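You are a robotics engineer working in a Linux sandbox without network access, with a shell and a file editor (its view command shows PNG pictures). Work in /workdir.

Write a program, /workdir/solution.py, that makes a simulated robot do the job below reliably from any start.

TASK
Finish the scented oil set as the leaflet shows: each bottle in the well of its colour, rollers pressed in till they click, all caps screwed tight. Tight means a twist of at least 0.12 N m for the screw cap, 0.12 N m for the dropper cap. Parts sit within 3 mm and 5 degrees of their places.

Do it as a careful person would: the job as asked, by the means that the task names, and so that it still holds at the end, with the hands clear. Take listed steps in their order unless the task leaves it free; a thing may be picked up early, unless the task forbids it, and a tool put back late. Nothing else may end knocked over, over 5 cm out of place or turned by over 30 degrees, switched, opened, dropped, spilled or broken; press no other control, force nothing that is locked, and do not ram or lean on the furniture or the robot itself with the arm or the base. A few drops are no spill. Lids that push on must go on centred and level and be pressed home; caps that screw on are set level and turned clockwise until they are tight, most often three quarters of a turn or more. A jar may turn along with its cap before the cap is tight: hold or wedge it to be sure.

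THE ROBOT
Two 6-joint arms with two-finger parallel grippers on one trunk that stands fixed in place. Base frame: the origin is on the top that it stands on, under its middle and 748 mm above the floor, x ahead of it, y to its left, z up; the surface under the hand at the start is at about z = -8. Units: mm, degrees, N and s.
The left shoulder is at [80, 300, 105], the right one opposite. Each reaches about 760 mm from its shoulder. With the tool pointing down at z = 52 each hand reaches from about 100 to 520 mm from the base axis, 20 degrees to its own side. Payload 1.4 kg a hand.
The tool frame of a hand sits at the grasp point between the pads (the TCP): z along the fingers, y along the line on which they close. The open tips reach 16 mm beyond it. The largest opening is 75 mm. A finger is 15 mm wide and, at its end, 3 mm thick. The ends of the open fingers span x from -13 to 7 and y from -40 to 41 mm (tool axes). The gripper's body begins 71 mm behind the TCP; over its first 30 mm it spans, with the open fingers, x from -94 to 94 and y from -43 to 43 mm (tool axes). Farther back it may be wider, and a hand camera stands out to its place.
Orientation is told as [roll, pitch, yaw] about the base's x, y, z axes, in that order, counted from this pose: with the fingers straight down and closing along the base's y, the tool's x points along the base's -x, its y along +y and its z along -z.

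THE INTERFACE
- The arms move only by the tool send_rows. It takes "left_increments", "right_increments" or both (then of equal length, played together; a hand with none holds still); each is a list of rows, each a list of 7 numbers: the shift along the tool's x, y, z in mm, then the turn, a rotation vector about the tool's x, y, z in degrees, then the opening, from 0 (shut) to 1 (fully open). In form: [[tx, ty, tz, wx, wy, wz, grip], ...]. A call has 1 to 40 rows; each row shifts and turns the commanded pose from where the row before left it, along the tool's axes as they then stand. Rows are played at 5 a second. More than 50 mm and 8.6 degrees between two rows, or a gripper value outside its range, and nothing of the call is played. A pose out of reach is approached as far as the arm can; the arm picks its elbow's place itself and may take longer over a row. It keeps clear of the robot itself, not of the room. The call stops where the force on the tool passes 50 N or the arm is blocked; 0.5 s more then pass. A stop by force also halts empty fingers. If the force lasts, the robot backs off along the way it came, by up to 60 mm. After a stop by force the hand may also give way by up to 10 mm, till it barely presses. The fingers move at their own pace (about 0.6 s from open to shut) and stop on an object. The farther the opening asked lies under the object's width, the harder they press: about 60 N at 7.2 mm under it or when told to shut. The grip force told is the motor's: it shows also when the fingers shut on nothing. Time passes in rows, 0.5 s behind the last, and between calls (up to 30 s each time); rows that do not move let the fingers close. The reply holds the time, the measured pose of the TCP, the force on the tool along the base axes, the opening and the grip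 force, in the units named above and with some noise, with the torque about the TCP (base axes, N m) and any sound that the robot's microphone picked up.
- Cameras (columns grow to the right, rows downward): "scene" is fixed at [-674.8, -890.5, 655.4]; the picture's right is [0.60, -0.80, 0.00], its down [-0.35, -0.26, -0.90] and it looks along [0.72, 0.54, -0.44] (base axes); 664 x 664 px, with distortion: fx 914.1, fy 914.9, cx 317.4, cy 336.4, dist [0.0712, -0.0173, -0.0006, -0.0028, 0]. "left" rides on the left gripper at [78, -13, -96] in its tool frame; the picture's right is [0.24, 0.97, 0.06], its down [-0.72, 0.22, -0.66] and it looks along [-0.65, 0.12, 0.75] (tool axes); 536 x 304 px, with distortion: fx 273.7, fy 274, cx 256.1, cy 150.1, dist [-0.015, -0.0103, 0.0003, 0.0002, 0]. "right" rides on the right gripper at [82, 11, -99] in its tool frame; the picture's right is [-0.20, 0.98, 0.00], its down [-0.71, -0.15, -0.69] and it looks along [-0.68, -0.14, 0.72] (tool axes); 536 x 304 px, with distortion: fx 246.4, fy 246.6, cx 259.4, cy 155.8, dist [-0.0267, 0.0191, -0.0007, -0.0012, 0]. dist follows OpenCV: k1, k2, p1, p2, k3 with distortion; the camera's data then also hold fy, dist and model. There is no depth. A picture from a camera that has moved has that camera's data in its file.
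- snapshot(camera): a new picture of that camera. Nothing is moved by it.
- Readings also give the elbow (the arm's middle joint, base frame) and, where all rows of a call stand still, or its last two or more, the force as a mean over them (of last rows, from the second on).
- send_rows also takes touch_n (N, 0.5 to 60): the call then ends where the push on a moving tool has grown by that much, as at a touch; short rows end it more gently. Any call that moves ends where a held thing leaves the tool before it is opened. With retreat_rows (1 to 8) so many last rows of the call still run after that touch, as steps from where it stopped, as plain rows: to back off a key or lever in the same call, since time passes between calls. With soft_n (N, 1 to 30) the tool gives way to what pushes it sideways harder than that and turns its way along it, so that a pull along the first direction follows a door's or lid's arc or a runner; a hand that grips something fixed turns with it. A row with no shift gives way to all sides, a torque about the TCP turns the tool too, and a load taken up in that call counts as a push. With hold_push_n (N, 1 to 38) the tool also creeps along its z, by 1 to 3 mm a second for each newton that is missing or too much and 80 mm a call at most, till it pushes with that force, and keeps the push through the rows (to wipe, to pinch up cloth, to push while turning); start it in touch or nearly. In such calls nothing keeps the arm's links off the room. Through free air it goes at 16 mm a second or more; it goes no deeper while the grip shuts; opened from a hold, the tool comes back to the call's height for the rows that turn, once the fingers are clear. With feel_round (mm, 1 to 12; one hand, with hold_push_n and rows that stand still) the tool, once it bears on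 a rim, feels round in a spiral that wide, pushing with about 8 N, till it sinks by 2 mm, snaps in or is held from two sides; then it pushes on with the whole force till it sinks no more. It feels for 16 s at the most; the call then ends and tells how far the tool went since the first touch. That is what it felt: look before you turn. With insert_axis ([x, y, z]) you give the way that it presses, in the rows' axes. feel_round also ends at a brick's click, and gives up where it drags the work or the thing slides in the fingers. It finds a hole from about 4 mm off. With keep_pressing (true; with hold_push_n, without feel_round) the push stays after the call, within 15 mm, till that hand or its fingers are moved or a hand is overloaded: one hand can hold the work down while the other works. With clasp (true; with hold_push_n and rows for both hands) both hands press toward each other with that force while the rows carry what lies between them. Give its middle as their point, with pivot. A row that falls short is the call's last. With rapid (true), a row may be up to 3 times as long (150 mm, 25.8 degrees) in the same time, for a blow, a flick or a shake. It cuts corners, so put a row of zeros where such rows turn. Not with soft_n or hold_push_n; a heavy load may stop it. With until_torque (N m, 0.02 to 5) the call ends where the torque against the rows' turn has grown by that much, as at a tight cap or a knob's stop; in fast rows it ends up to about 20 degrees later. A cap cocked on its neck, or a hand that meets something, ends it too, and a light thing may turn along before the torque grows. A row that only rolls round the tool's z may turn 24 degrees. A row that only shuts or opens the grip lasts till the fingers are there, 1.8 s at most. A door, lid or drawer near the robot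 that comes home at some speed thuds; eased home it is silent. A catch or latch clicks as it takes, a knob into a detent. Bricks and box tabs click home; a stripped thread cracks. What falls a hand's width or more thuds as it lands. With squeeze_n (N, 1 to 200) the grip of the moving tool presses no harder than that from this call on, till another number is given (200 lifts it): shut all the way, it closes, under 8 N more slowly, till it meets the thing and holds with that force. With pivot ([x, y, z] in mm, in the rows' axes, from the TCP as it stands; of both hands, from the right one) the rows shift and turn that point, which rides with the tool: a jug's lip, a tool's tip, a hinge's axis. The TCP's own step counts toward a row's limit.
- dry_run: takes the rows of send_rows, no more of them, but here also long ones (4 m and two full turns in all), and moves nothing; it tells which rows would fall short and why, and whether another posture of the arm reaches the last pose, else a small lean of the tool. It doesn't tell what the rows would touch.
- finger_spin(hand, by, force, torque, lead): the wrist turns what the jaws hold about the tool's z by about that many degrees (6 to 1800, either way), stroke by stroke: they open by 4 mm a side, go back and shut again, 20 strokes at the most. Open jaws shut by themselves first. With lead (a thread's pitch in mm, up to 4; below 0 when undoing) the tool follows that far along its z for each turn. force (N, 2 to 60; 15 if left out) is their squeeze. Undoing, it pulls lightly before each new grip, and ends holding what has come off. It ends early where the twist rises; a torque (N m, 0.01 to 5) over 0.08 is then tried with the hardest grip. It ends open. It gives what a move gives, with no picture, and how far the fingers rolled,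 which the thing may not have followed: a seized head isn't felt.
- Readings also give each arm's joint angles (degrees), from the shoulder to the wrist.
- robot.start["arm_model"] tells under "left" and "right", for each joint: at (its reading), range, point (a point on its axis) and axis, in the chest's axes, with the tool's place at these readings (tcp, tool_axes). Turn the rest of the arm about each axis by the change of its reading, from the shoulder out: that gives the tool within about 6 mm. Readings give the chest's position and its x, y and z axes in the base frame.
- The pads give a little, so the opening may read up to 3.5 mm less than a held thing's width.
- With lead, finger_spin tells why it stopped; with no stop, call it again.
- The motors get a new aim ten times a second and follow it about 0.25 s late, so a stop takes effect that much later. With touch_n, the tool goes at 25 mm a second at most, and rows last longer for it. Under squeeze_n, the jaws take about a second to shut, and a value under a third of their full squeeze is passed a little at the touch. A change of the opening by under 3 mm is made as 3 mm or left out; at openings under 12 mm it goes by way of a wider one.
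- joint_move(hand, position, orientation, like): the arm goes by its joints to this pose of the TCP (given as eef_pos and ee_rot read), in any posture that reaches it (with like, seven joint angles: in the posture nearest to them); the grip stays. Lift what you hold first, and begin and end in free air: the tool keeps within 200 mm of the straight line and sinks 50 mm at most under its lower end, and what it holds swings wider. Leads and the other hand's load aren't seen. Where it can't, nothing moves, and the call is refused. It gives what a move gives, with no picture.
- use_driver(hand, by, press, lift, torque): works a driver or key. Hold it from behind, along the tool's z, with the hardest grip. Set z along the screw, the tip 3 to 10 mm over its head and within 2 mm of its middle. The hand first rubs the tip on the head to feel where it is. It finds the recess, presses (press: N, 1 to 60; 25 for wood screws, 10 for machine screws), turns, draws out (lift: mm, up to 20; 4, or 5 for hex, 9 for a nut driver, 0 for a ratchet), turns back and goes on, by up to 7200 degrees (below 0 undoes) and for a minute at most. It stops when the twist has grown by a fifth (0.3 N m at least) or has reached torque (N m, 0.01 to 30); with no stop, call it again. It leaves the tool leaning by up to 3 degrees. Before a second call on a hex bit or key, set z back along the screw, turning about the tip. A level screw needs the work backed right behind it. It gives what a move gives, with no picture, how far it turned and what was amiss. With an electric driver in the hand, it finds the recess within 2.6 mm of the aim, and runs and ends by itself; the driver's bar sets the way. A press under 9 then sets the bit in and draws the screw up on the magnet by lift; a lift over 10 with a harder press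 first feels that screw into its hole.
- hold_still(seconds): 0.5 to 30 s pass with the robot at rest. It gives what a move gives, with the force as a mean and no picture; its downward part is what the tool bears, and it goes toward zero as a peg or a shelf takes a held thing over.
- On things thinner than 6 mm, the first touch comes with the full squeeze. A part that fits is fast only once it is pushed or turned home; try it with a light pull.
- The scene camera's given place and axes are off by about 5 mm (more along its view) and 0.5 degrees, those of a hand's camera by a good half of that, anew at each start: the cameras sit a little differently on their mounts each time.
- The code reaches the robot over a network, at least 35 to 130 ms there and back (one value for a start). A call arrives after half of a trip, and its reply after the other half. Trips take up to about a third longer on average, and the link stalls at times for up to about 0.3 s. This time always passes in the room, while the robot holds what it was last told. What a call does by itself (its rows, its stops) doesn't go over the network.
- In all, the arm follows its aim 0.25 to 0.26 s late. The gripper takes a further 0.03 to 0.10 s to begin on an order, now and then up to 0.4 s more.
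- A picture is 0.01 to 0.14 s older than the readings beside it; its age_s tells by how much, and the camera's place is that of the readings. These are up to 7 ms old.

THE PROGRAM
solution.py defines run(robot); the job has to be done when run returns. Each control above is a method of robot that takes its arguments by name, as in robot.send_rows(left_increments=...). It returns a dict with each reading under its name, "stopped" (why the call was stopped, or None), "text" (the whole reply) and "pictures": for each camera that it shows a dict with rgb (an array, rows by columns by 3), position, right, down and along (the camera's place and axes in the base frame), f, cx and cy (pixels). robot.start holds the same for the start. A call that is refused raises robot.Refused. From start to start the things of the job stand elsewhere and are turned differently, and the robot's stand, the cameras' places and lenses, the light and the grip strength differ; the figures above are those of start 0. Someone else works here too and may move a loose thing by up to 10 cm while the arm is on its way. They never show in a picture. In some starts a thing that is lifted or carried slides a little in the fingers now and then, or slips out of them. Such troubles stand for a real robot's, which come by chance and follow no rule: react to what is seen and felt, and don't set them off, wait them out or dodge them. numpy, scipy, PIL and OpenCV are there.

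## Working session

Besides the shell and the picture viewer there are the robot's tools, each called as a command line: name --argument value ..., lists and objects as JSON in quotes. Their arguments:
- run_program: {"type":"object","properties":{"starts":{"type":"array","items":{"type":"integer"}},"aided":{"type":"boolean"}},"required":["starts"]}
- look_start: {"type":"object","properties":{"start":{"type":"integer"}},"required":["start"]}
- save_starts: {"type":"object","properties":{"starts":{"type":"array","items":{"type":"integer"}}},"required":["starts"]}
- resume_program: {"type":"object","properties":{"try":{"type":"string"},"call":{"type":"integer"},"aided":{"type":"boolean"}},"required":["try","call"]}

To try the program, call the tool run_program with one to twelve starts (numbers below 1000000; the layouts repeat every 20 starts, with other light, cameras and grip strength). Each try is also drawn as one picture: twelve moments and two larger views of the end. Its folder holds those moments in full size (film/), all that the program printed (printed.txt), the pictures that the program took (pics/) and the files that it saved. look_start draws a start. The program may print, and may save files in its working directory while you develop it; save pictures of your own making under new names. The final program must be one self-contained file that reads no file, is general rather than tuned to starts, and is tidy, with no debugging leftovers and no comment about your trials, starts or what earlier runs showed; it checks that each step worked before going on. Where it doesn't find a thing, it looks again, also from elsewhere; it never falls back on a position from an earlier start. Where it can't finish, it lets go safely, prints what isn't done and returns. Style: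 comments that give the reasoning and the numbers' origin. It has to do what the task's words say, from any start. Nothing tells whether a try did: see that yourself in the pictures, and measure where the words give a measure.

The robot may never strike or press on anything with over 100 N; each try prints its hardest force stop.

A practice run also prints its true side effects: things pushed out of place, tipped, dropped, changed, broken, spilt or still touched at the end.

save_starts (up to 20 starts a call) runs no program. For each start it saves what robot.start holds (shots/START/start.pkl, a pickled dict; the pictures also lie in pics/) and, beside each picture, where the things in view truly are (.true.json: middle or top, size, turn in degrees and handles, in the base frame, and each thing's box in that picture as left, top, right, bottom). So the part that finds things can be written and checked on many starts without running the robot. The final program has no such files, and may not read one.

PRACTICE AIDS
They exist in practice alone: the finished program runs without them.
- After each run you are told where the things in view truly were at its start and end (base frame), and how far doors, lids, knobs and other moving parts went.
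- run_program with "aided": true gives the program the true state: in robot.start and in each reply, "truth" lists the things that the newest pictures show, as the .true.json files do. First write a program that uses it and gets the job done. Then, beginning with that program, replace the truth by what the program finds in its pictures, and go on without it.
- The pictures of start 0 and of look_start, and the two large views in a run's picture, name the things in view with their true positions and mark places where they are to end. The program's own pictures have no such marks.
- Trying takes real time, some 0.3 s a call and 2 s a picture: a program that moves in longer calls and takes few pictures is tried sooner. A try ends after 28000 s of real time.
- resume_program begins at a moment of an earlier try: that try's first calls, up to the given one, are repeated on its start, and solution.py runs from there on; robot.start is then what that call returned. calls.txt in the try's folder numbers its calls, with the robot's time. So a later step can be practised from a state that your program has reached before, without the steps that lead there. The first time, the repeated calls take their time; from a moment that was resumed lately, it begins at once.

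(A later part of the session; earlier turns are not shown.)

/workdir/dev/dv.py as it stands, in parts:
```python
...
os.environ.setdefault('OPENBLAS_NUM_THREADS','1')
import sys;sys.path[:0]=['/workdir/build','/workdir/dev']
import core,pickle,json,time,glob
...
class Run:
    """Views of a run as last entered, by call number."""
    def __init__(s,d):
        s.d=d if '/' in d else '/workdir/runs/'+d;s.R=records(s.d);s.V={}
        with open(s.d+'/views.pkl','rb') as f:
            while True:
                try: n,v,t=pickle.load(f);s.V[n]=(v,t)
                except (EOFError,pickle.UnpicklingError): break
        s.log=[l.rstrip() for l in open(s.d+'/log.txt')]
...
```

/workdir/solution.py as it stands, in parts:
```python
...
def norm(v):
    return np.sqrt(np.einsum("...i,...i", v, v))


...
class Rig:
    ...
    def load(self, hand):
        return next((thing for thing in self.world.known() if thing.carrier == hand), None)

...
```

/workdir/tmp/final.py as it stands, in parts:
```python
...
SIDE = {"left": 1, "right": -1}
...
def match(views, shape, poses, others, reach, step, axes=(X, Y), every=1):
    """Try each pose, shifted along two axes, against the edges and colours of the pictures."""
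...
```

View /workdir/tmp/a.png

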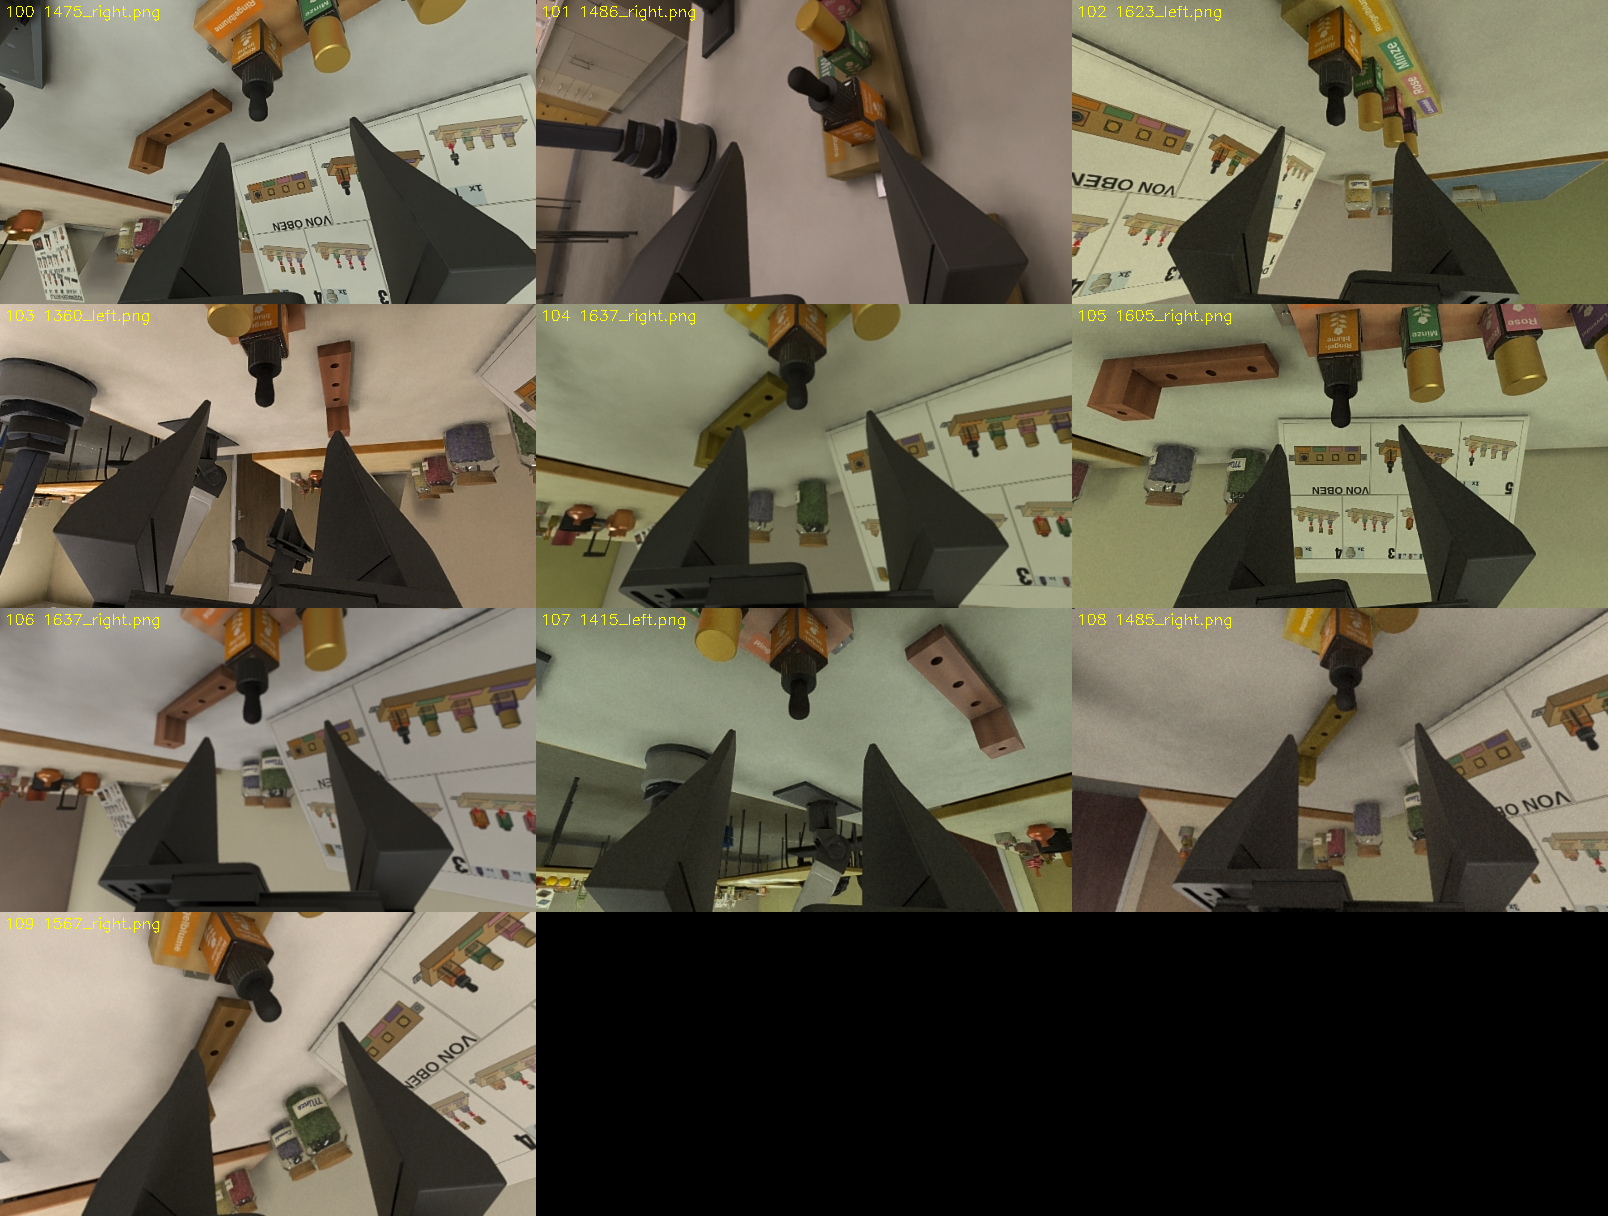

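run_program --starts '[110,111,112,113,114,115,116,117,118,119]'

```text
start 110: the program ran to its end; ended at 2158 s after 1381 calls; force stops 0; side effects: none; picture: runs/043_start110/film.png
truly, at the start (base frame, mm): lavender oil bottle middle [255.0, 235.0, 27.0], turned 10.0 degrees; rose oil bottle middle [319.0, 339.0, 27.0], turned 52.0 degrees; mint oil bottle middle [399.0, 252.0, 27.0], turned 139.0 degrees; marigold oil bottle middle [455.0, 400.0, 28.0], turned -13.0 degrees; roller insert middle [247.0, -318.0, 1.0], turned 64.0 degrees; screw cap middle [282.0, -129.0, 5.0], turned -19.0 degrees; roller insert middle [273.0, -78.0, 1.0], turned -137.0 degrees; screw cap middle [206.0, 87.0, 5.0], turned -159.0 degrees; roller insert middle [224.0, -81.0, 1.0], turned 156.0 degrees; screw cap middle [453.0, -19.0, 5.0], turned -117.0 degrees; dropper cap middle [427.0, -319.0, 6.0], turned -45.0 degrees; leaflet middle [618.0, 139.0, 131.0], turned -86.0 degrees; lavender jar middle [618.0, -433.0, 57.0], turned -55.0 degrees; mint jar middle [703.0, -341.0, 68.0], turned -145.0 degrees; camomile jar middle [672.0, 576.0, 68.0], turned -111.0 degrees
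truly, at the end (base frame, mm): lavender oil bottle middle [313.0, 189.0, 32.0], turned -3.0 degrees; rose oil bottle middle [312.0, 132.0, 32.0], turned 87.0 degrees; mint oil bottle middle [312.0, 76.0, 32.0], turned 176.0 degrees; marigold oil bottle middle [311.0, 19.0, 34.0], turned -3.0 degrees; screw cap middle [313.0, 189.0, 68.0], turned 36.0 degrees; screw cap middle [312.0, 76.0, 68.0], turned 47.0 degrees; screw cap middle [312.0, 132.0, 68.0], turned -9.0 degrees; dropper cap middle [311.0, 19.0, 55.0], turned -32.0 degrees; lavender jar middle [618.0, -433.0, 57.0], turned -55.0 degrees
The set is finished.

start 111: the program ran to its end; ended at 2195 s after 1406 calls; force stops 0; side effects: none; picture: runs/043_start111/film.png
truly, at the start (base frame, mm): lavender oil bottle middle [346.0, 248.0, 30.0], turned -150.0 degrees; rose oil bottle middle [183.0, 106.0, 30.0], turned -112.0 degrees; mint oil bottle middle [440.0, 162.0, 30.0], turned -85.0 degrees; marigold oil bottle middle [397.0, 414.0, 32.0], turned -177.0 degrees; roller insert middle [238.0, -26.0, 4.0], turned 109.0 degrees; screw cap middle [141.0, -59.0, 8.0], turned 67.0 degrees; roller insert middle [383.0, -51.0, 4.0], turned -165.0 degrees; screw cap middle [328.0, -85.0, 8.0], turned -110.0 degrees; roller insert middle [375.0, -142.0, 4.0], turned -119.0 degrees; screw cap middle [451.0, -21.0, 8.0], turned -170.0 degrees; dropper cap middle [185.0, 45.0, 9.0], turned 175.0 degrees; leaflet middle [642.0, 191.0, 133.0], turned -79.0 degrees; lavender jar middle [723.0, -386.0, 64.0], turned -15.0 degrees; camomile jar middle [562.0, 633.0, 66.0], turned -51.0 degrees; mint jar middle [779.0, -274.0, 66.0], turned -49.0 degrees
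truly, at the end (base frame, mm): lavender oil bottle middle [313.0, 183.0, 36.0], turned -85.0 degrees; rose oil bottle middle [321.0, 124.0, 36.0], turned -81.0 degrees; mint oil bottle middle [329.0, 67.0, 36.0], turned -84.0 degrees; marigold oil bottle middle [338.0, 9.0, 38.0], turned 96.0 degrees; screw cap middle [321.0, 124.0, 73.0], turned -61.0 degrees; screw cap middle [329.0, 67.0, 73.0], turned 3.0 degrees; dropper cap middle [338.0, 9.0, 60.0], turned -75.0 degrees; camomile jar middle [562.0, 633.0, 66.0], turned -51.0 degrees
The set is finished.

start 112: the program ran to its end; ended at 2698 s after 1616 calls; force stops 0; side effects: none; picture: runs/043_start112/film.png
truly, at the start (base frame, mm): lavender oil bottle middle [429.0, 569.0, 31.0], turned -168.0 degrees; rose oil bottle middle [366.0, 604.0, 31.0], turned -21.0 degrees; mint oil bottle middle [428.0, 250.0, 31.0], turned 161.0 degrees; marigold oil bottle middle [331.0, 443.0, 33.0], turned 168.0 degrees; roller insert middle [80.0, -21.0, 3.0], turned 115.0 degrees; screw cap middle [302.0, 16.0, 7.0], turned 171.0 degrees; roller insert middle [382.0, -33.0, 3.0], turned -20.0 degrees; screw cap middle [270.0, -174.0, 7.0], turned -144.0 degrees; roller insert middle [289.0, 197.0, 9.0], turned 50.0 degrees; screw cap middle [383.0, 197.0, 7.0], turned 138.0 degrees; dropper cap middle [286.0, 85.0, 8.0], turned 128.0 degrees; lavender jar middle [638.0, -215.0, 64.0], turned -123.0 degrees; mint jar middle [619.0, -106.0, 65.0], turned -81.0 degrees
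truly, at the end (base frame, mm): lavender oil bottle middle [282.0, 394.0, 38.0], turned -180.0 degrees; rose oil bottle middle [285.0, 331.0, 38.0], turned 0.0 degrees; mint oil bottle middle [288.0, 267.0, 38.0], turned 180.0 degrees; marigold oil bottle middle [291.0, 203.0, 40.0], turned -179.0 degrees; screw cap middle [282.0, 394.0, 77.0], turned -109.0 degrees; screw cap middle [288.0, 267.0, 77.0], turned 79.0 degrees; screw cap middle [285.0, 331.0, 77.0], turned -3.0 degrees; dropper cap middle [291.0, 203.0, 64.0], turned 78.0 degrees; copper helmet middle [282.0, -788.0, 25.0], turned -87.0 degrees; leaflet middle [609.0, 373.0, 131.0], turned -86.0 degrees; copper column middle [397.0, -772.0, 28.0], turned -87.0 degrees
Setback: the cap isn't where it was
The set is finished.

start 113: the program ran to its end; ended at 2490 s after 1477 calls; force stops 0; side effects: none; picture: runs/043_start113/film.png
truly, at the start (base frame, mm): lavender oil bottle middle [317.0, 72.0, 33.0], turned -40.0 degrees; rose oil bottle middle [246.0, 342.0, 33.0], turned -104.0 degrees; mint oil bottle middle [36.0, 106.0, 33.0], turned -159.0 degrees; marigold oil bottle middle [358.0, 463.0, 36.0], turned 43.0 degrees; roller insert middle [116.0, 80.0, 5.0], turned 119.0 degrees; screw cap middle [392.0, -173.0, 9.0], turned 33.0 degrees; roller insert middle [299.0, 3.0, 5.0], turned 72.0 degrees; screw cap middle [391.0, 45.0, 9.0], turned -56.0 degrees; roller insert middle [217.0, -183.0, 5.0], turned -104.0 degrees; screw cap middle [279.0, -140.0, 9.0], turned 93.0 degrees; dropper cap middle [105.0, -101.0, 10.0], turned -125.0 degrees; leaflet middle [524.0, 150.0, 138.0], turned -72.0 degrees; lavender jar middle [703.0, -386.0, 64.0], turned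 -13.0 degrees; mint jar middle [724.0, -228.0, 73.0], turned -109.0 degrees; camomile jar middle [465.0, 707.0, 73.0], turned -22.0 degrees
truly, at the end (base frame, mm): lavender oil bottle middle [202.0, 187.0, 40.0], turned 12.0 degrees; rose oil bottle middle [219.0, 124.0, 40.0], turned -78.0 degrees; mint oil bottle middle [235.0, 62.0, 40.0], turned 12.0 degrees; marigold oil bottle middle [252.0, 0.0, 42.0], turned -77.0 degrees; screw cap middle [202.0, 187.0, 80.0], turned 93.0 degrees; screw cap middle [235.0, 62.0, 80.0], turned 39.0 degrees; screw cap middle [219.0, 124.0, 80.0], turned 78.0 degrees; dropper cap middle [252.0, 0.0, 66.0], turned 154.0 degrees; leaflet middle [524.0, 150.0, 138.0], turned -72.0 degrees
Setback: no free way for the right arm
The set is finished.

start 114: the program ran to its end; ended at 2252 s after 1422 calls; force stops 0; side effects: none; picture: runs/043_start114/film.png
truly, at the start (base frame, mm): lavender oil bottle middle [222.0, -110.0, 34.0], turned 172.0 degrees; rose oil bottle middle [414.0, -55.0, 34.0], turned 99.0 degrees; mint oil bottle middle [240.0, -11.0, 34.0], turned 112.0 degrees; marigold oil bottle middle [379.0, 223.0, 36.0], turned -76.0 degrees; roller insert middle [423.0, 107.0, 6.0], turned 79.0 degrees; screw cap middle [433.0, -411.0, 10.0], turned 15.0 degrees; roller insert middle [370.0, -16.0, 6.0], turned -83.0 degrees; screw cap middle [475.0, -241.0, 10.0], turned 145.0 degrees; screw cap middle [300.0, -442.0, 10.0], turned 42.0 degrees; dropper cap middle [219.0, -280.0, 11.0], turned -27.0 degrees; mint jar middle [682.0, -427.0, 72.0], turned -138.0 degrees; camomile jar middle [666.0, 503.0, 72.0], turned -47.0 degrees; leaflet middle [642.0, -39.0, 130.0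], turned -90.0 degrees; lavender jar middle [629.0, -581.0, 66.0], turned -35.0 degrees
truly, at the end (base frame, mm): lavender oil bottle middle [326.0, 116.0, 40.0], turned 173.0 degrees; rose oil bottle middle [321.0, 52.0, 40.0], turned 173.0 degrees; mint oil bottle middle [316.0, -12.0, 40.0], turned 173.0 degrees; marigold oil bottle middle [312.0, -76.0, 43.0], turned 174.0 degrees; screw cap middle [316.0, -12.0, 81.0], turned -125.0 degrees; screw cap middle [326.0, 116.0, 81.0], turned -124.0 degrees; screw cap middle [321.0, 52.0, 81.0], turned -62.0 degrees; dropper cap middle [312.0, -76.0, 67.0], turned -93.0 degrees
Setback: the left arm was stopped: stopped in row 18 (left hand): the held thing left the tool; the commanded pose is now the measured one
The set is finished.

start 115: the program ran to its end; ended at 2157 s after 1357 calls; force stops 0; side effects: none; picture: runs/043_start115/film.png
truly, at the start (base frame, mm): lavender oil bottle middle [149.0, 155.0, 25.0], turned -148.0 degrees; rose oil bottle middle [359.0, 175.0, 25.0], turned -146.0 degrees; mint oil bottle middle [300.0, 163.0, 25.0], turned -120.0 degrees; roller insert middle [230.0, -328.0, 0.0], turned 32.0 degrees; screw cap middle [355.0, -231.0, 4.0], turned -47.0 degrees; roller insert middle [512.0, -325.0, 0.0], turned 58.0 degrees; screw cap middle [383.0, -86.0, 4.0], turned 48.0 degrees; roller insert middle [226.0, -233.0, 0.0], turned 104.0 degrees; screw cap middle [362.0, -350.0, 4.0], turned -134.0 degrees; dropper cap middle [217.0, -122.0, 5.0], turned -49.0 degrees; leaflet middle [587.0, 123.0, 122.0], turned -76.0 degrees; mint jar middle [705.0, -320.0, 72.0], turned -109.0 degrees; camomile jar middle [554.0, 578.0, 72.0], turned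 -118.0 degrees; lavender jar middle [751.0, -488.0, 59.0], turned -118.0 degrees
truly, at the end (base frame, mm): lavender oil bottle middle [297.0, 84.0, 31.0], turned -171.0 degrees; rose oil bottle middle [308.0, 29.0, 31.0], turned -172.0 degrees; mint oil bottle middle [319.0, -26.0, 31.0], turned -81.0 degrees; marigold oil bottle middle [330.0, -81.0, 33.0], turned -81.0 degrees; screw cap middle [319.0, -26.0, 66.0], turned -118.0 degrees; screw cap middle [308.0, 29.0, 66.0], turned -147.0 degrees; screw cap middle [297.0, 84.0, 66.0], turned -33.0 degrees; dropper cap middle [330.0, -81.0, 54.0], turned -81.0 degrees; camomile jar middle [554.0, 578.0, 72.0], turned -118.0 degrees
Setback: the roller isn't where it was
The set is finished.

start 116: the program ran to its end; ended at 2167 s after 1373 calls; force stops 0; side effects: none; picture: runs/043_start116/film.png
truly, at the start (base frame, mm): lavender oil bottle middle [444.0, 139.0, 28.0], turned -35.0 degrees; rose oil bottle middle [359.0, 188.0, 28.0], turned 125.0 degrees; mint oil bottle middle [224.0, 187.0, 28.0], turned 140.0 degrees; marigold oil bottle middle [287.0, 456.0, 30.0], turned 176.0 degrees; roller insert middle [184.0, -178.0, 3.0], turned -177.0 degrees; screw cap middle [248.0, 13.0, 7.0], turned 164.0 degrees; roller insert middle [270.0, -130.0, 3.0], turned -95.0 degrees; screw cap middle [482.0, -59.0, 7.0], turned -163.0 degrees; roller insert middle [220.0, -46.0, 3.0], turned 179.0 degrees; screw cap middle [442.0, -14.0, 7.0], turned 97.0 degrees; dropper cap middle [162.0, -258.0, 8.0], turned 58.0 degrees; mint jar middle [675.0, -242.0, 65.0], turned -36.0 degrees; leaflet middle [620.0, 102.0, 129.0], turned -88.0 degrees; lavender jar middle [754.0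, -435.0, 64.0], turned -59.0 degrees; camomile jar middle [585.0, 643.0, 65.0], turned -59.0 degrees
truly, at the end (base frame, mm): lavender oil bottle middle [292.0, 195.0, 34.0], turned 4.0 degrees; rose oil bottle middle [297.0, 138.0, 34.0], turned -175.0 degrees; mint oil bottle middle [303.0, 81.0, 34.0], turned -176.0 degrees; marigold oil bottle middle [308.0, 24.0, 36.0], turned -176.0 degrees; screw cap middle [292.0, 195.0, 70.0], turned 158.0 degrees; screw cap middle [303.0, 81.0, 70.0], turned 127.0 degrees; screw cap middle [297.0, 138.0, 70.0], turned 133.0 degrees; dropper cap middle [308.0, 24.0, 57.0], turned 117.0 degrees; camomile jar middle [585.0, 643.0, 65.0], turned -59.0 degrees
Setback: the cap doesn't go in
The set is finished.

start 117: the program ran to its end; ended at 1981 s after 1279 calls; force stops 0; side effects: none; picture: runs/043_start117/film.png
truly, at the start (base frame, mm): lavender oil bottle middle [444.0, -73.0, 26.0], turned -75.0 degrees; mint oil bottle middle [193.0, -11.0, 26.0], turned 94.0 degrees; marigold oil bottle middle [124.0, 47.0, 28.0], turned -140.0 degrees; roller insert middle [137.0, -107.0, -2.0], turned 21.0 degrees; screw cap middle [285.0, -197.0, 2.0], turned -173.0 degrees; roller insert middle [321.0, -435.0, -2.0], turned 10.0 degrees; screw cap middle [389.0, -189.0, 2.0], turned 117.0 degrees; dropper cap middle [299.0, -478.0, 3.0], turned 1.0 degrees; mint jar middle [576.0, -442.0, 62.0], turned -106.0 degrees; leaflet middle [634.0, 54.0, 119.0], turned -89.0 degrees; lavender jar middle [622.0, -605.0, 51.0], turned -70.0 degrees; camomile jar middle [755.0, 491.0, 62.0], turned -94.0 degrees
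truly, at the end (base frame, mm): lavender oil bottle middle [316.0, 85.0, 33.0], turned -9.0 degrees; rose oil bottle middle [309.0, 21.0, 33.0], turned 81.0 degrees; mint oil bottle middle [302.0, -42.0, 33.0], turned 81.0 degrees; marigold oil bottle middle [295.0, -106.0, 35.0], turned 82.0 degrees; screw cap middle [302.0, -42.0, 72.0], turned -99.0 degrees; screw cap middle [309.0, 21.0, 72.0], turned -5.0 degrees; screw cap middle [316.0, 85.0, 72.0], turned -11.0 degrees; dropper cap middle [295.0, -106.0, 58.0], turned -70.0 degrees; mint jar middle [576.0, -442.0, 62.0], turned -106.0 degrees
The set is finished.

start 118: the program ran to its end; ended at 2475 s after 1524 calls; force stops 0; side effects: none; picture: runs/043_start118/film.png
truly, at the start (base frame, mm): lavender oil bottle middle [375.0, 255.0, 32.0], turned -158.0 degrees; rose oil bottle middle [437.0, 406.0, 32.0], turned 129.0 degrees; mint oil bottle middle [268.0, 321.0, 32.0], turned 51.0 degrees; marigold oil bottle middle [378.0, 95.0, 34.0], turned 86.0 degrees; roller insert middle [438.0, 180.0, 3.0], turned 102.0 degrees; roller insert middle [375.0, 212.0, 3.0], turned -110.0 degrees; screw cap middle [202.0, -62.0, 7.0], turned -67.0 degrees; roller insert middle [17.0, -139.0, 3.0], turned 49.0 degrees; screw cap middle [190.0, 70.0, 7.0], turned 79.0 degrees; dropper cap middle [382.0, 18.0, 9.0], turned -36.0 degrees; mint jar middle [601.0, -281.0, 69.0], turned -117.0 degrees; leaflet middle [573.0, 123.0, 125.0], turned -98.0 degrees; lavender jar middle [598.0, -420.0, 57.0], turned -106.0 degrees
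truly, at the end (base frame, mm): rose oil bottle middle [299.0, 184.0, 38.0], turned 168.0 degrees; mint oil bottle middle [289.0, 120.0, 38.0], turned 78.0 degrees; marigold oil bottle middle [279.0, 56.0, 40.0], turned 80.0 degrees; screw cap middle [299.0, 184.0, 79.0], turned 71.0 degrees; screw cap middle [309.0, 248.0, 79.0], turned 105.0 degrees; screw cap middle [289.0, 120.0, 79.0], turned 61.0 degrees; dropper cap middle [279.0, 56.0, 65.0], turned 64.0 degrees; lavender jar middle [598.0, -420.0, 57.0], turned -106.0 degrees; mint jar middle [601.0, -281.0, 69.0], turned -117.0 degrees
Setback: the right arm was stopped: right hand out of reach, approached as far as the arm can
Setback: the right arm was stopped: right hand out of reach, approached as far as the arm can
Setback: the roller isn't where it was
The set is finished.

start 119: the program ran to its end; ended at 2090 s after 1344 calls; force stops 0; side effects: none; picture: runs/043_start119/film.png
truly, at the start (base frame, mm): rose oil bottle middle [239.0, 402.0, 28.0], turned 62.0 degrees; mint oil bottle middle [351.0, 150.0, 28.0], turned -55.0 degrees; marigold oil bottle middle [226.0, 315.0, 30.0], turned 72.0 degrees; roller insert middle [367.0, 72.0, 0.0], turned 35.0 degrees; screw cap middle [296.0, -210.0, 4.0], turned -101.0 degrees; roller insert middle [208.0, -302.0, 0.0], turned -87.0 degrees; screw cap middle [159.0, -58.0, 4.0], turned 54.0 degrees; roller insert middle [296.0, -381.0, 0.0], turned -147.0 degrees; screw cap middle [205.0, -112.0, 4.0], turned -11.0 degrees; dropper cap middle [416.0, 0.0, 5.0], turned -103.0 degrees; leaflet middle [552.0, 199.0, 115.0], turned -68.0 degrees; camomile jar middle [499.0, 584.0, 66.0], turned -104.0 degrees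; mint jar middle [747.0, -303.0, 66.0], turned -44.0 degrees; lavender jar middle [768.0, -493.0, 53.0], turned -72.0 degrees
truly, at the end (base frame, mm): lavender oil bottle middle [267.0, 104.0, 34.0], turned -170.0 degrees; rose oil bottle middle [281.0, 42.0, 34.0], turned 11.0 degrees; mint oil bottle middle [295.0, -20.0, 34.0], turned 11.0 degrees; marigold oil bottle middle [310.0, -82.0, 36.0], turned -79.0 degrees; screw cap middle [281.0, 42.0, 74.0], turned 125.0 degrees; screw cap middle [295.0, -20.0, 74.0], turned 87.0 degrees; screw cap middle [267.0, 104.0, 74.0], turned 171.0 degrees; dropper cap middle [310.0, -82.0, 60.0], turned -139.0 degrees; camomile jar middle [499.0, 584.0, 66.0], turned -104.0 degrees; leaflet middle [552.0, 199.0, 115.0], turned -68.0 degrees
The set is finished.
```

```bash
cd /workdir; cat runs/042_start105/pics/1605_right.json | head -c 700; echo; ls shots | head -30 | tr '\n' ' '; grep -n "def find_leaflet" -A32 src/*.py | cut -c1-150
```

```text
{"position": [72.2, -137.9, 186.6], "right": [0.1529, 0.986, 0.0672], "down": [0.2841, -0.109, 0.9526], "along": [0.9466, -0.1265, -0.2968], "f": 237.9, "cx": 267.9, "cy": 149.0, "fy": 237.2, "dist": [0.0268, 0.003, 0.0012, 0.0002, 0], "model": "radial", "age_s": 0.092}
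0 1 10 11 12 13 14 15 16 17 18 19 2 20 21 22 23 24 25 26 27 28 29 3 30 31 32 33 34 35 src/e_find.py:85:def find_leaflet(views):
src/e_find.py-86-    """The leaflet is a board that leans away from the robot: the plane with the most features.
src/e_find.py-87-    Returns the bodies to keep off: the board with all under it, or none."""
src/e_find.py-88-    points, boards = surface_points(views), []
src/e_find.py-89-    for yaw, lean in zip(*grid(np.arange(-60, 61, 1.5), np.arange(15, 50, 1.5))):
src/e_find.py-90-        axes = turn("z", yaw) @ turn("y", lean)
src/e_find.py-91-        counts, levels = np.histogram(points @ axes[:3, 0], np.arange(100, 800, 3.0))
src/e_find.py-92-        counts = np.convolve(counts, [1, 2, 1], "same")
src/e_find.py-93-        boards.append((counts.max(), axes @ shift(levels[counts.argmax()] + 1.5)))
src/e_find.py-94-    count, pose = max(boards, key=lambda board: board[0])
src/e_find.py-95-    if count < 60:
src/e_find.py-96-        return []
src/e_find.py-97-    local = apply(inv(pose), points)
src/e_find.py-98-    along = np.sort(local[np.abs(local[:, 0]) < 5, 1])
src/e_find.py-99-    along = max(np.split(along, 1 + np.nonzero(np.diff(along) > 70)[0]), key=len)
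src/e_find.py-100-    sides = np.percentile(along, [0.5, 99.5]) + [-40, 40]  # its margins are blank
src/e_find.py-101-    foot = -pose[2, 3] / pose[2, 2]
src/e_find.py-102-    face = apply(pose, np.stack(grid([-4], sides, [foot, foot + 360]), 1))
src/e_find.py-103-    return [(Shape(Solid(np.vstack([face, face * [1, 1, 0]]))), np.eye(4))]
src/e_find.py-104-
src/e_find.py-105-
src/e_find.py-106-def table_maps(views, bodies, kinds):
src/e_find.py-107-    """How much each place looks like each kind of thing, on average over the pictures that
src/e_find.py-108-    show it with none of the bodies in the way. The steeper a picture sees it, the more it counts."""
src/e_find.py-109-    sums = np.zeros((len(kinds), *MAP.shape[:2], 2), np.float32)
src/e_find.py-110-    for view in views:
src/e_find.py-111-        columns, rows = (np.arange(1.5, size, 4) for size in view.size)
src/e_find.py-112-        rays = view.rays(np.stack(grid(rows, columns)[::-1], 1))
src/e_find.py-113-        ends = view.eye + rays * view.pose[2, 3] / np.maximum(-rays[:, 2:], 0.1)
src/e_find.py-114-        free = ~hidden(view.eye, ends, bodies, 1.5 + view.eye[2] / 150) & ~hidden(view.eye, ends, view.hands, 4)
src/e_find.py-115-        free = cv2.resize(free.reshape(len(rows), -1).astype(np.float32), view.size) > 0.95
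src/e_find.py-116-        steep = unit(view.eye - MAP)[..., 2:] ** 4
src/e_find.py-117-        places = {height: view.project(MAP + height * Z) for height in {LOOKS[kind][1] for kind in kinds}}
```

```bash
cd /workdir && dev/ends 043 2
```

```text
(no output)
```

View /workdir/tmp/a.png

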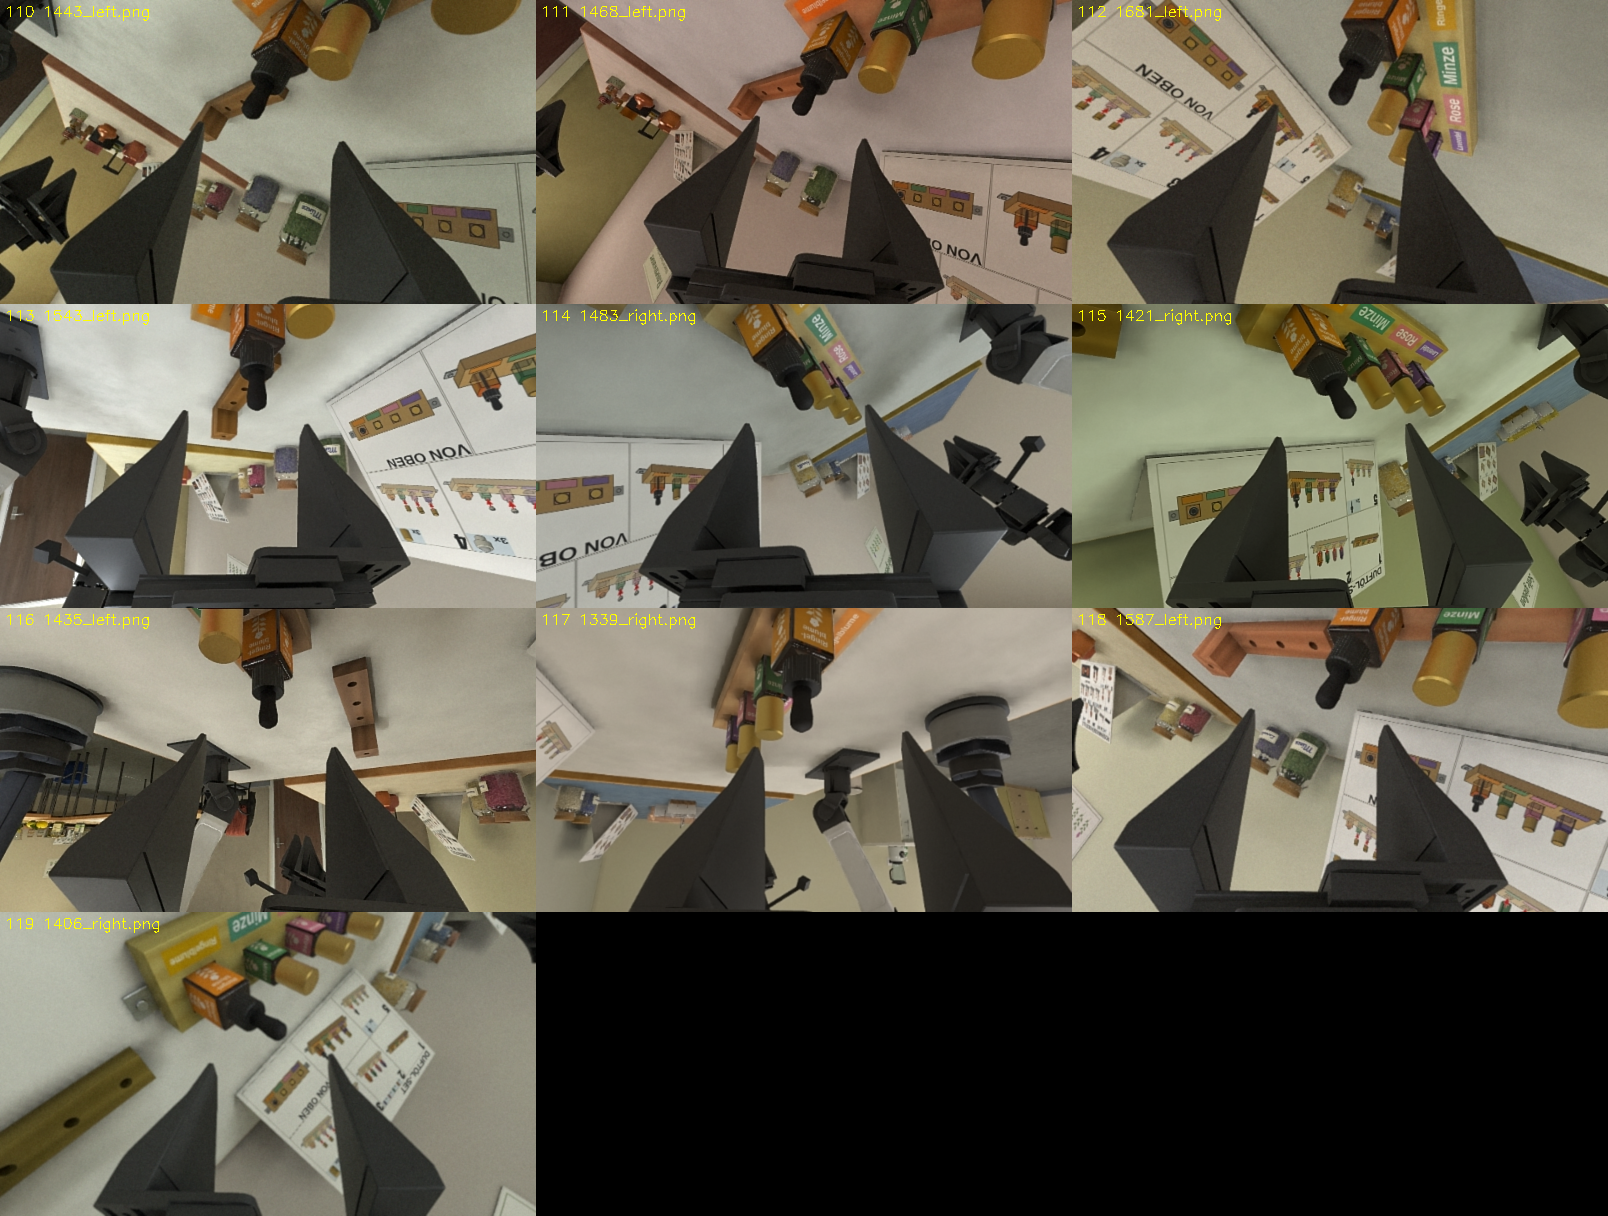

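```bash
cd /workdir && cmp solution.py tmp/solution_042.py && cat > tmp/leaf.py <<'E'
import glob,json,cv2,numpy as np,sys
L={100:(561,-281,133,-109),101:(581,-50,133,-98),102:(687,166,136,-98),103:(649,26,128,-89),104:(598,-114,119,-103),105:(554,-126,127,-99),106:(547,-174,133,-89),107:(623,119,131,-78),108:(582,49,140,-80),109:(655,-22,141,-95),110:(618,139,131,-86),111:(642,191,133,-79),112:(609,373,131,-86),113:(524,150,138,-72),114:(642,-39,130,-90),115:(587,123,122,-76),116:(620,102,129,-88),117:(634,54,119,-89),118:(573,123,125,-98),119:(552,199,115,-68)}
out=[]
for s,(x,y,z,t) in L.items():
    d=glob.glob(f'runs/04[23]_start{s}')[0];a=np.radians(t);r=np.array([np.cos(a),np.sin(a),0]);back=np.cross([0,0,1],r);l=np.radians(30)
    up=np.cos(l)*np.array([0,0,1])+np.sin(l)*back
    u,v=np.meshgrid(np.linspace(-240,240,400),np.linspace(180,-180,300));P=np.array([x,y,z])+u[...,None]*r+v[...,None]*up
    C=[]
    for f in glob.glob(d+'/pics/*.json'):
        if 'scene' in f: continue
        j=json.load(open(f));R=np.array([j['right'],j['down'],j['along']]);Q=(P[::20,::20]-j['position'])@R.T
        if Q[...,2].min()<50: continue
        U=j['cx']+j['f']*Q[...,0]/Q[...,2];V=j['cy']+j['f']*Q[...,1]/Q[...,2]
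        ins=(U>0)&(U<535)&(V>0)&(V<303)
        if ins.mean()<.55: continue
        im=cv2.imread(f[:-4]+'png');w=cv2.remap(im,U.astype('f'),V.astype('f'),1);ok=(w.mean(2)>75)[2:-2,1:-1].mean()
        C.append((ok**5/np.linalg.norm(Q.mean((0,1))),f))
    f=max(C)[1];j=json.load(open(f));R=np.array([j['right'],j['down'],j['along']]);Q=(P-j['position'])@R.T
    w=cv2.remap(cv2.imread(f[:-4]+'png'),(j['cx']+j['f']*Q[...,0]/Q[...,2]).astype('f'),(j['cy']+j['f']*Q[...,1]/Q[...,2]).astype('f'),2)
    cv2.putText(w,str(s),(4,16),0,.5,(0,0,255));out.append(w)
cv2.imwrite('tmp/a.png',np.vstack([np.hstack(out[i:i+4]) for i in range(0,20,4)]))
E
python3 tmp/leaf.py
```

```text
(no output)
```

View /workdir/tmp/a.png

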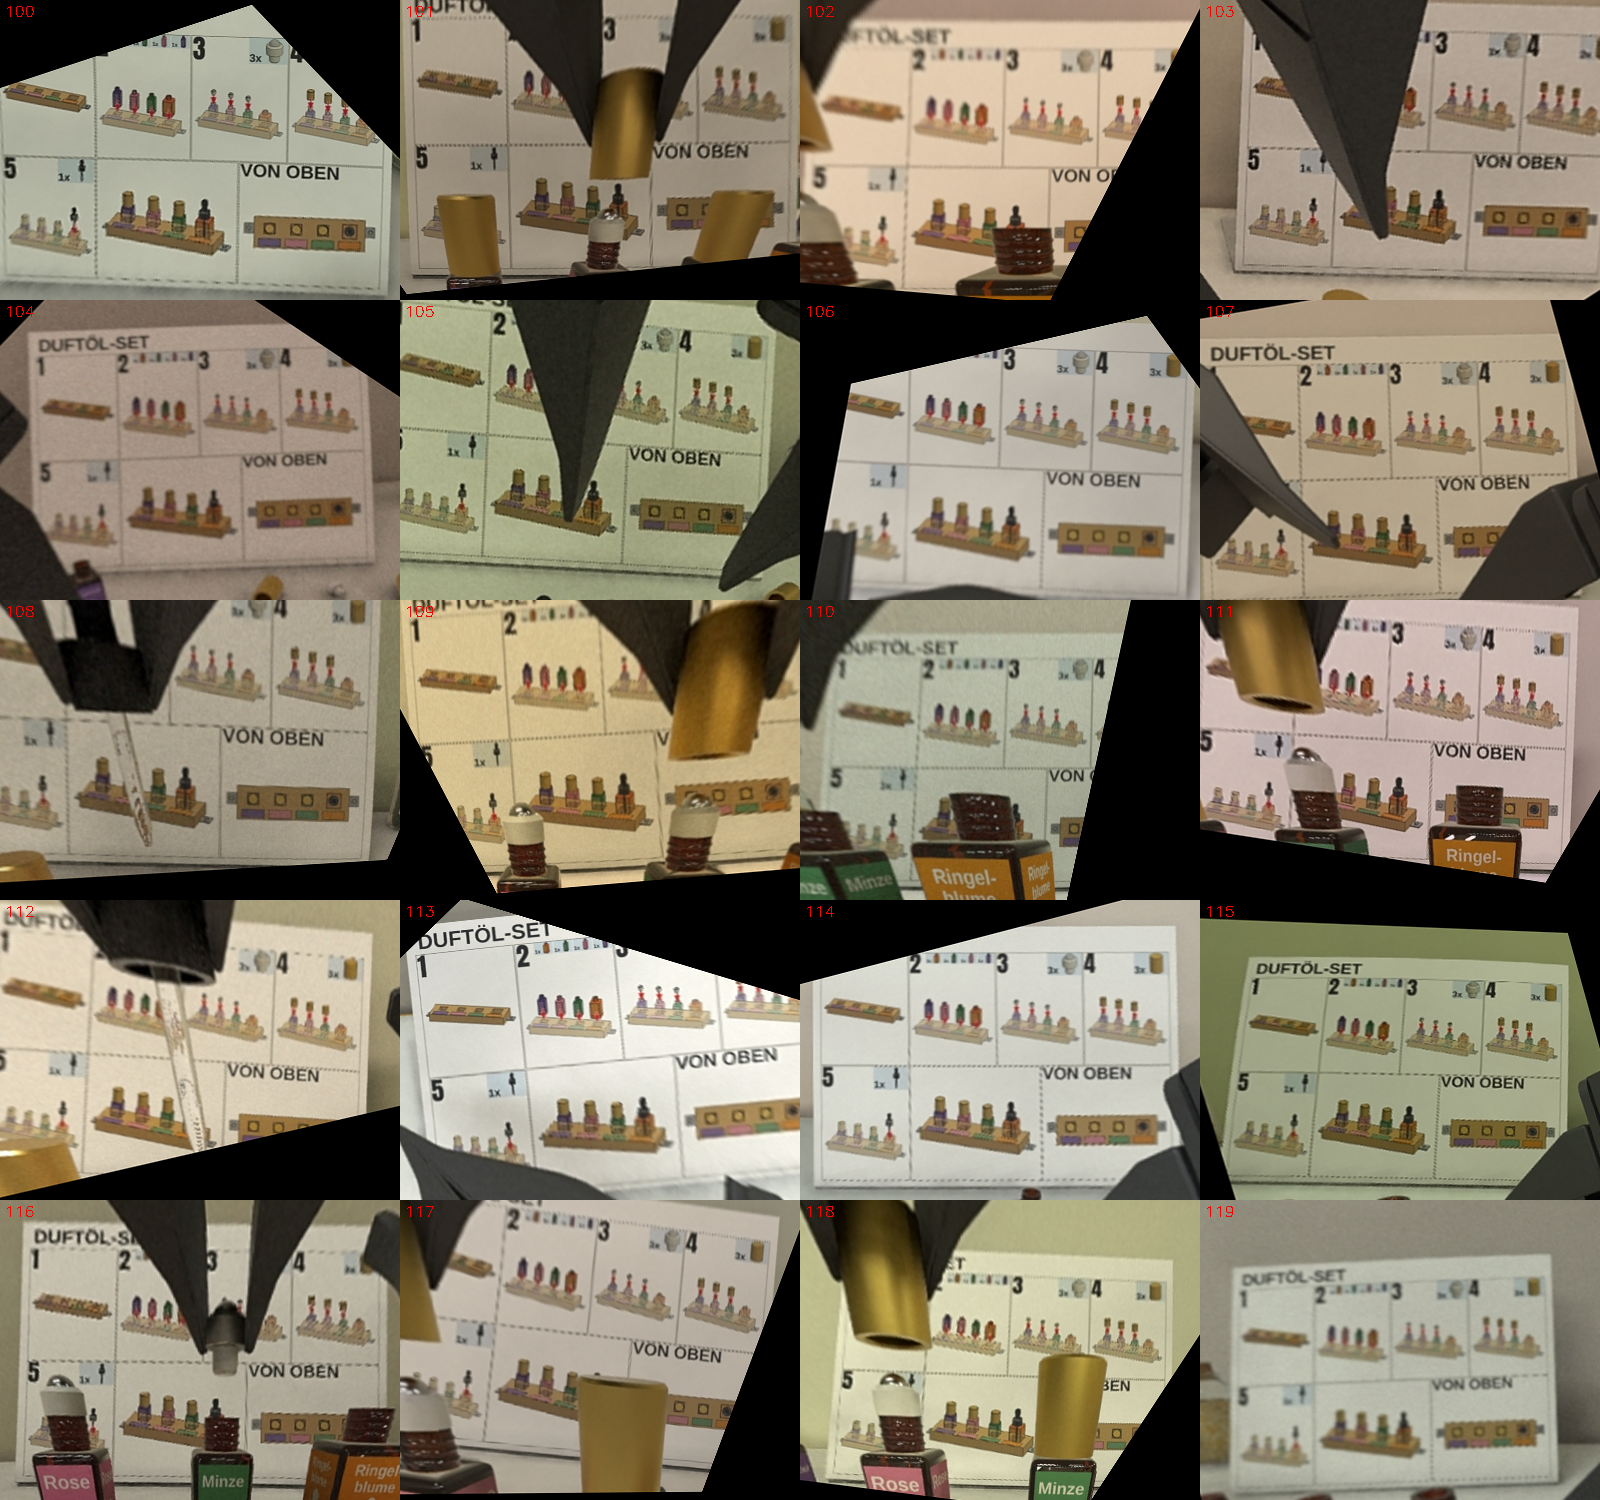

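```bash
cd /workdir && diff <(sed -n '/^def twist/,$p' tmp/src_039/j_fasten.py) <(sed -n '/^def twist/,$p' src/j_fasten.py) && echo same_screw_code; cat > tmp/qs.py <<'E'
import sys;sys.path[:0]=['/workdir/build','/workdir/dev']
from dv import *
import re
H=collections.Counter();fin=[]
for d in sorted(glob.glob('/workdir/runs/'+sys.argv[1]+'_start*')):
    try: R=Run(d)
    except Exception: continue
    reps=[r[2] for r in (R.R.values() if isinstance(R.R,dict) else R.R) if isinstance(r[2],dict)]
    h=collections.Counter(re.sub(r'[\d.]+','#',str(r.get('heard')))[:50] for r in reps if r.get('heard'));H+=h
    F=max(norm(r[s+'_force']) for r in reps for s in SIDE if s+'_force' in r)
    S=[l.split() for l in R.log if re.match(r'\d+ +(stroke|measure)',l)]
    e=[(round(float(a[2])+float(a[3])),[x.strip('[]') for x in a[-2:]]) for a,b in zip(S,S[1:]) if a[1]=='stroke' and b[1]=='measure' and b[2] in('cap','dropper') and a[3] not in SIDE]
    print(d[-11:],'Fmax',round(F),e)
print(H)
E
python3 tmp/qs.py '03[89]' | cut -c1-260; cat src/a_head.py | head -60
```

```text
same_screw_code
"""Finish the scented oil set: bottles into their wells, rollers in, caps and dropper on.

The parts fit with less than a millimetre of play, while the hands are some millimetres and
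degrees off their readings. So the hand cameras guide all that is done:

1. Both arms look round and learn their own errors from pictures of the rack.
2. Each loose part is found by its colour and outline, and confirmed from close by.
3. A grip is chosen that serves both where a part lies and where it goes. If there is none,
   the part is put down on open table and gripped anew.
4. The other hand's camera checks how the part sits in the fingers, and lines it up.
5. Rollers are pressed till they are heard to snap, caps are turned till the torque is twice
   what is asked, and each part's height is measured before the next one is taken.

Whatever fails raises a Setback: the hands draw back, and what has gone astray is sought again.

Choices are ranked by merits. Their weights only say what is worth how much: with "/ 40" on a
distance and "/ 15" on an angle, 40 mm weigh as much as 15 degrees.
"""
import collections
import contextlib
import functools
import itertools

import cv2
import numpy as np
from scipy import ndimage
from scipy.sparse.csgraph import dijkstra
from scipy.spatial import ConvexHull, KDTree
from scipy.spatial.transform import Rotation

# ----------------------------------------------------------------------------------------
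# Geometry. Units are mm, degrees and N. Poses are 4 x 4 matrices, single or stacked.
# ----------------------------------------------------------------------------------------
X, Y, Z = np.eye(3)
RAD = np.pi / 180
inv = np.linalg.inv


def norm(v):
    return np.sqrt(np.einsum("...i,...i", v, v))


def unit(v):
    return v / np.maximum(norm(v), 1e-9)[..., None]


def shift(x=0.0, y=0.0, z=0.0):
    step = np.stack(np.broadcast_arrays(x, y, z), -1)
    pose = np.tile(np.eye(4), step.shape[:-1] + (1, 1))
    pose[..., :3, 3] = step
    return pose


def turn(axis, angle):
    """A turn about the axis "x", "y" or "z"."""
    i, j = {"x": (1, 2), "y": (2, 0), "z": (0, 1)}[axis]
    angle = np.asarray(angle, float) * RAD
    pose = np.tile(np.eye(4), angle.shape + (1, 1))
    pose[..., i, i] = pose[..., j, j] = np.cos(angle)
    pose[..., j, i] = np.sin(angle)Traceback (most recent call last):
  File "/workdir/tmp/qs.py", line 8, in <module>
    reps=[r[2] for r in (R.R.values() if isinstance(R.R,dict) else R.R) if isinstance(r[2],dict)]
                                                                                      ~^^^
KeyError: 2
```

```bash
cd /workdir && grep -n -i -E "trial|earlier|practice|debug|todo:|fixme|\bruns?\b|\bstarts?\b|truth|open\(|pickle|print\(|import " solution.py | cut -c1-170
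```

```text
19:import collections
20:import contextlib
21:import functools
22:import itertools
24:import cv2
25:import numpy as np
26:from scipy import ndimage
27:from scipy.sparse.csgraph import dijkstra
28:from scipy.spatial import ConvexHull, KDTree
29:from scipy.spatial.transform import Rotation
111:# The arms. Link lengths are those of robot.start["arm_model"]; both arms are described
222:        self.take_reading(robot.start)
298:        start, last, way, aims = self.q, self.q, np.zeros(6), []
305:        gone = self.q - start
330:# alike: these are the dimensions at scale 1, and the scale is estimated at each start.
718:# What lies between the motors' readings and the truth: (usual value, spread) of each term.
739:    def __init__(self, start):
751:            picture = start["pictures"][hand]
755:            self.mounts[hand] = inv(read_tool(start, hand)) @ camera
773:        """Start afresh on a thing. Pose and spread are in the table's or the carrier's axes."""
792:        doubted as at first, and at the end its head start is taken out of the result."""
905:        trials = np.random.default_rng(0).multivariate_normal(self.x, self.cov, 200, "ignore", method="eigh")
906:        return view.pose @ inv(self.camera(view.hand, trials)) @ self.sized(self.pose(thing, trials), trials)
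937:        trials = prior + np.vstack([np.zeros(count), np.diag(step)])
938:        to_camera = inv(self.camera(view.hand, trials))
939:        changes = [to_camera @ place(trials) for _, place, _, _ in targets]
1464:        self.robot, self.world = robot, World(robot.start)
1514:        by the readings, with margins that dry runs show to be up to 25 mm wider than the balls."""
1544:        """The shortest free way to a posture: straight, or by higher or earlier postures."""
1619:        start = self.world.tool(hand)
1620:        way = as_six(inv(start) @ tool)
1622:        path = self.nearest_posture(hand, start @ nudge(np.outer(shares, way)))
1714:def circle_rack(rig, hand, rack, earlier):
1722:    views, fitted = [view for view in earlier if view.hand == hand], 0
1728:    return [view for view in views if view not in earlier]
1772:    """The parts' holder is only in the way. It is long and its holes repeat, so the search starts
1885:            for earlier in views[::-1]:
1886:                world.enter(earlier)
1887:                track(world, earlier, thing)
2320:    much better elsewhere, start afresh on it there. Returns how well it fits."""
2528:        for run in np.split(np.arange(len(good)), np.nonzero(~good)[0]):
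2529:            worth = np.sum(good[run] * np.minimum(joint_room(upright[run]) + 6, 12)) if len(run) else 0
2530:            strokes.append((worth, [Hold(merits[k], hand, grip, spins[k]) for k in run if good[k]]))
2805:        print(f"Setback: {trouble}")
2859:def run(robot):
2866:    print("Not done: " + ", ".join(left) if left else "The set is finished.")
```

```bash
cd /workdir && sed -i 's/^    reps=.*/    reps=[r[2] for r in R.R[1:] if isinstance(r[2],dict)]/' tmp/qs.py && python3 tmp/qs.py '03[89]' 2>&1 | cut -c1-260
```

```text
038_start61 Fmax 16 [(1352, ['23', '35']), (1340, ['33', '51']), (1332, ['25', '33']), (1326, ['22', '34'])]
038_start63 Fmax 27 [(1242, ['4', '44']), (1244, ['21', '51']), (1240, ['20', '41']), (1244, ['22', '58'])]
038_start64 Fmax 7 []
038_start67 Fmax 26 [(940, ['33', '49']), (934, ['21', '49']), (938, ['28', '58']), (940, ['18', '44'])]
038_start70 Fmax 26 [(1298, ['22', '45']), (1300, ['20', '46']), (1294, ['18', '30']), (1294, ['10', '41'])]
038_start72 Fmax 24 []
038_start75 Fmax 31 [(1018, ['19', '30']), (1010, ['22', '40']), (1010, ['18', '31']), (1012, ['28', '45'])]
038_start78 Fmax 14 [(1226, ['27', '63']), (1210, ['36', '71']), (1206, ['36', '56']), (1202, ['14', '43'])]
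039_start62 Fmax 18 [(1268, ['38', '63']), (1270, ['21', '51']), (1266, ['6', '44']), (1264, ['37', '62'])]
039_start64 Fmax 43 [(1294, ['16', '50']), (1296, ['33', '60']), (1292, ['19', '39']), (1296, ['4', '44'])]
039_start65 Fmax 20 [(1140, ['20', '31']), (1130, ['15', '37']), (1144, ['21', '36']), (1130, ['18', '34'])]
039_start68 Fmax 21 [(1082, ['19', '46']), (1082, ['28', '65']), (1082, ['27', '64']), (1082, ['32', '63'])]
039_start71 Fmax 41 []
039_start72 Fmax 24 [(1252, ['19', '36']), (1236, ['19', '33']), (1228, ['10', '39']), (1224, ['33', '57'])]
039_start73 Fmax 25 [(1228, ['27', '46']), (1228, ['14', '37']), (1232, ['17', '33']), (1230, ['17', '31'])]
039_start74 Fmax 22 [(1020, ['31', '31']), (1020, ['17', '41']), (1020, ['23', '32']), (1020, ['36', '54'])]
Counter({'snap': 43})
```

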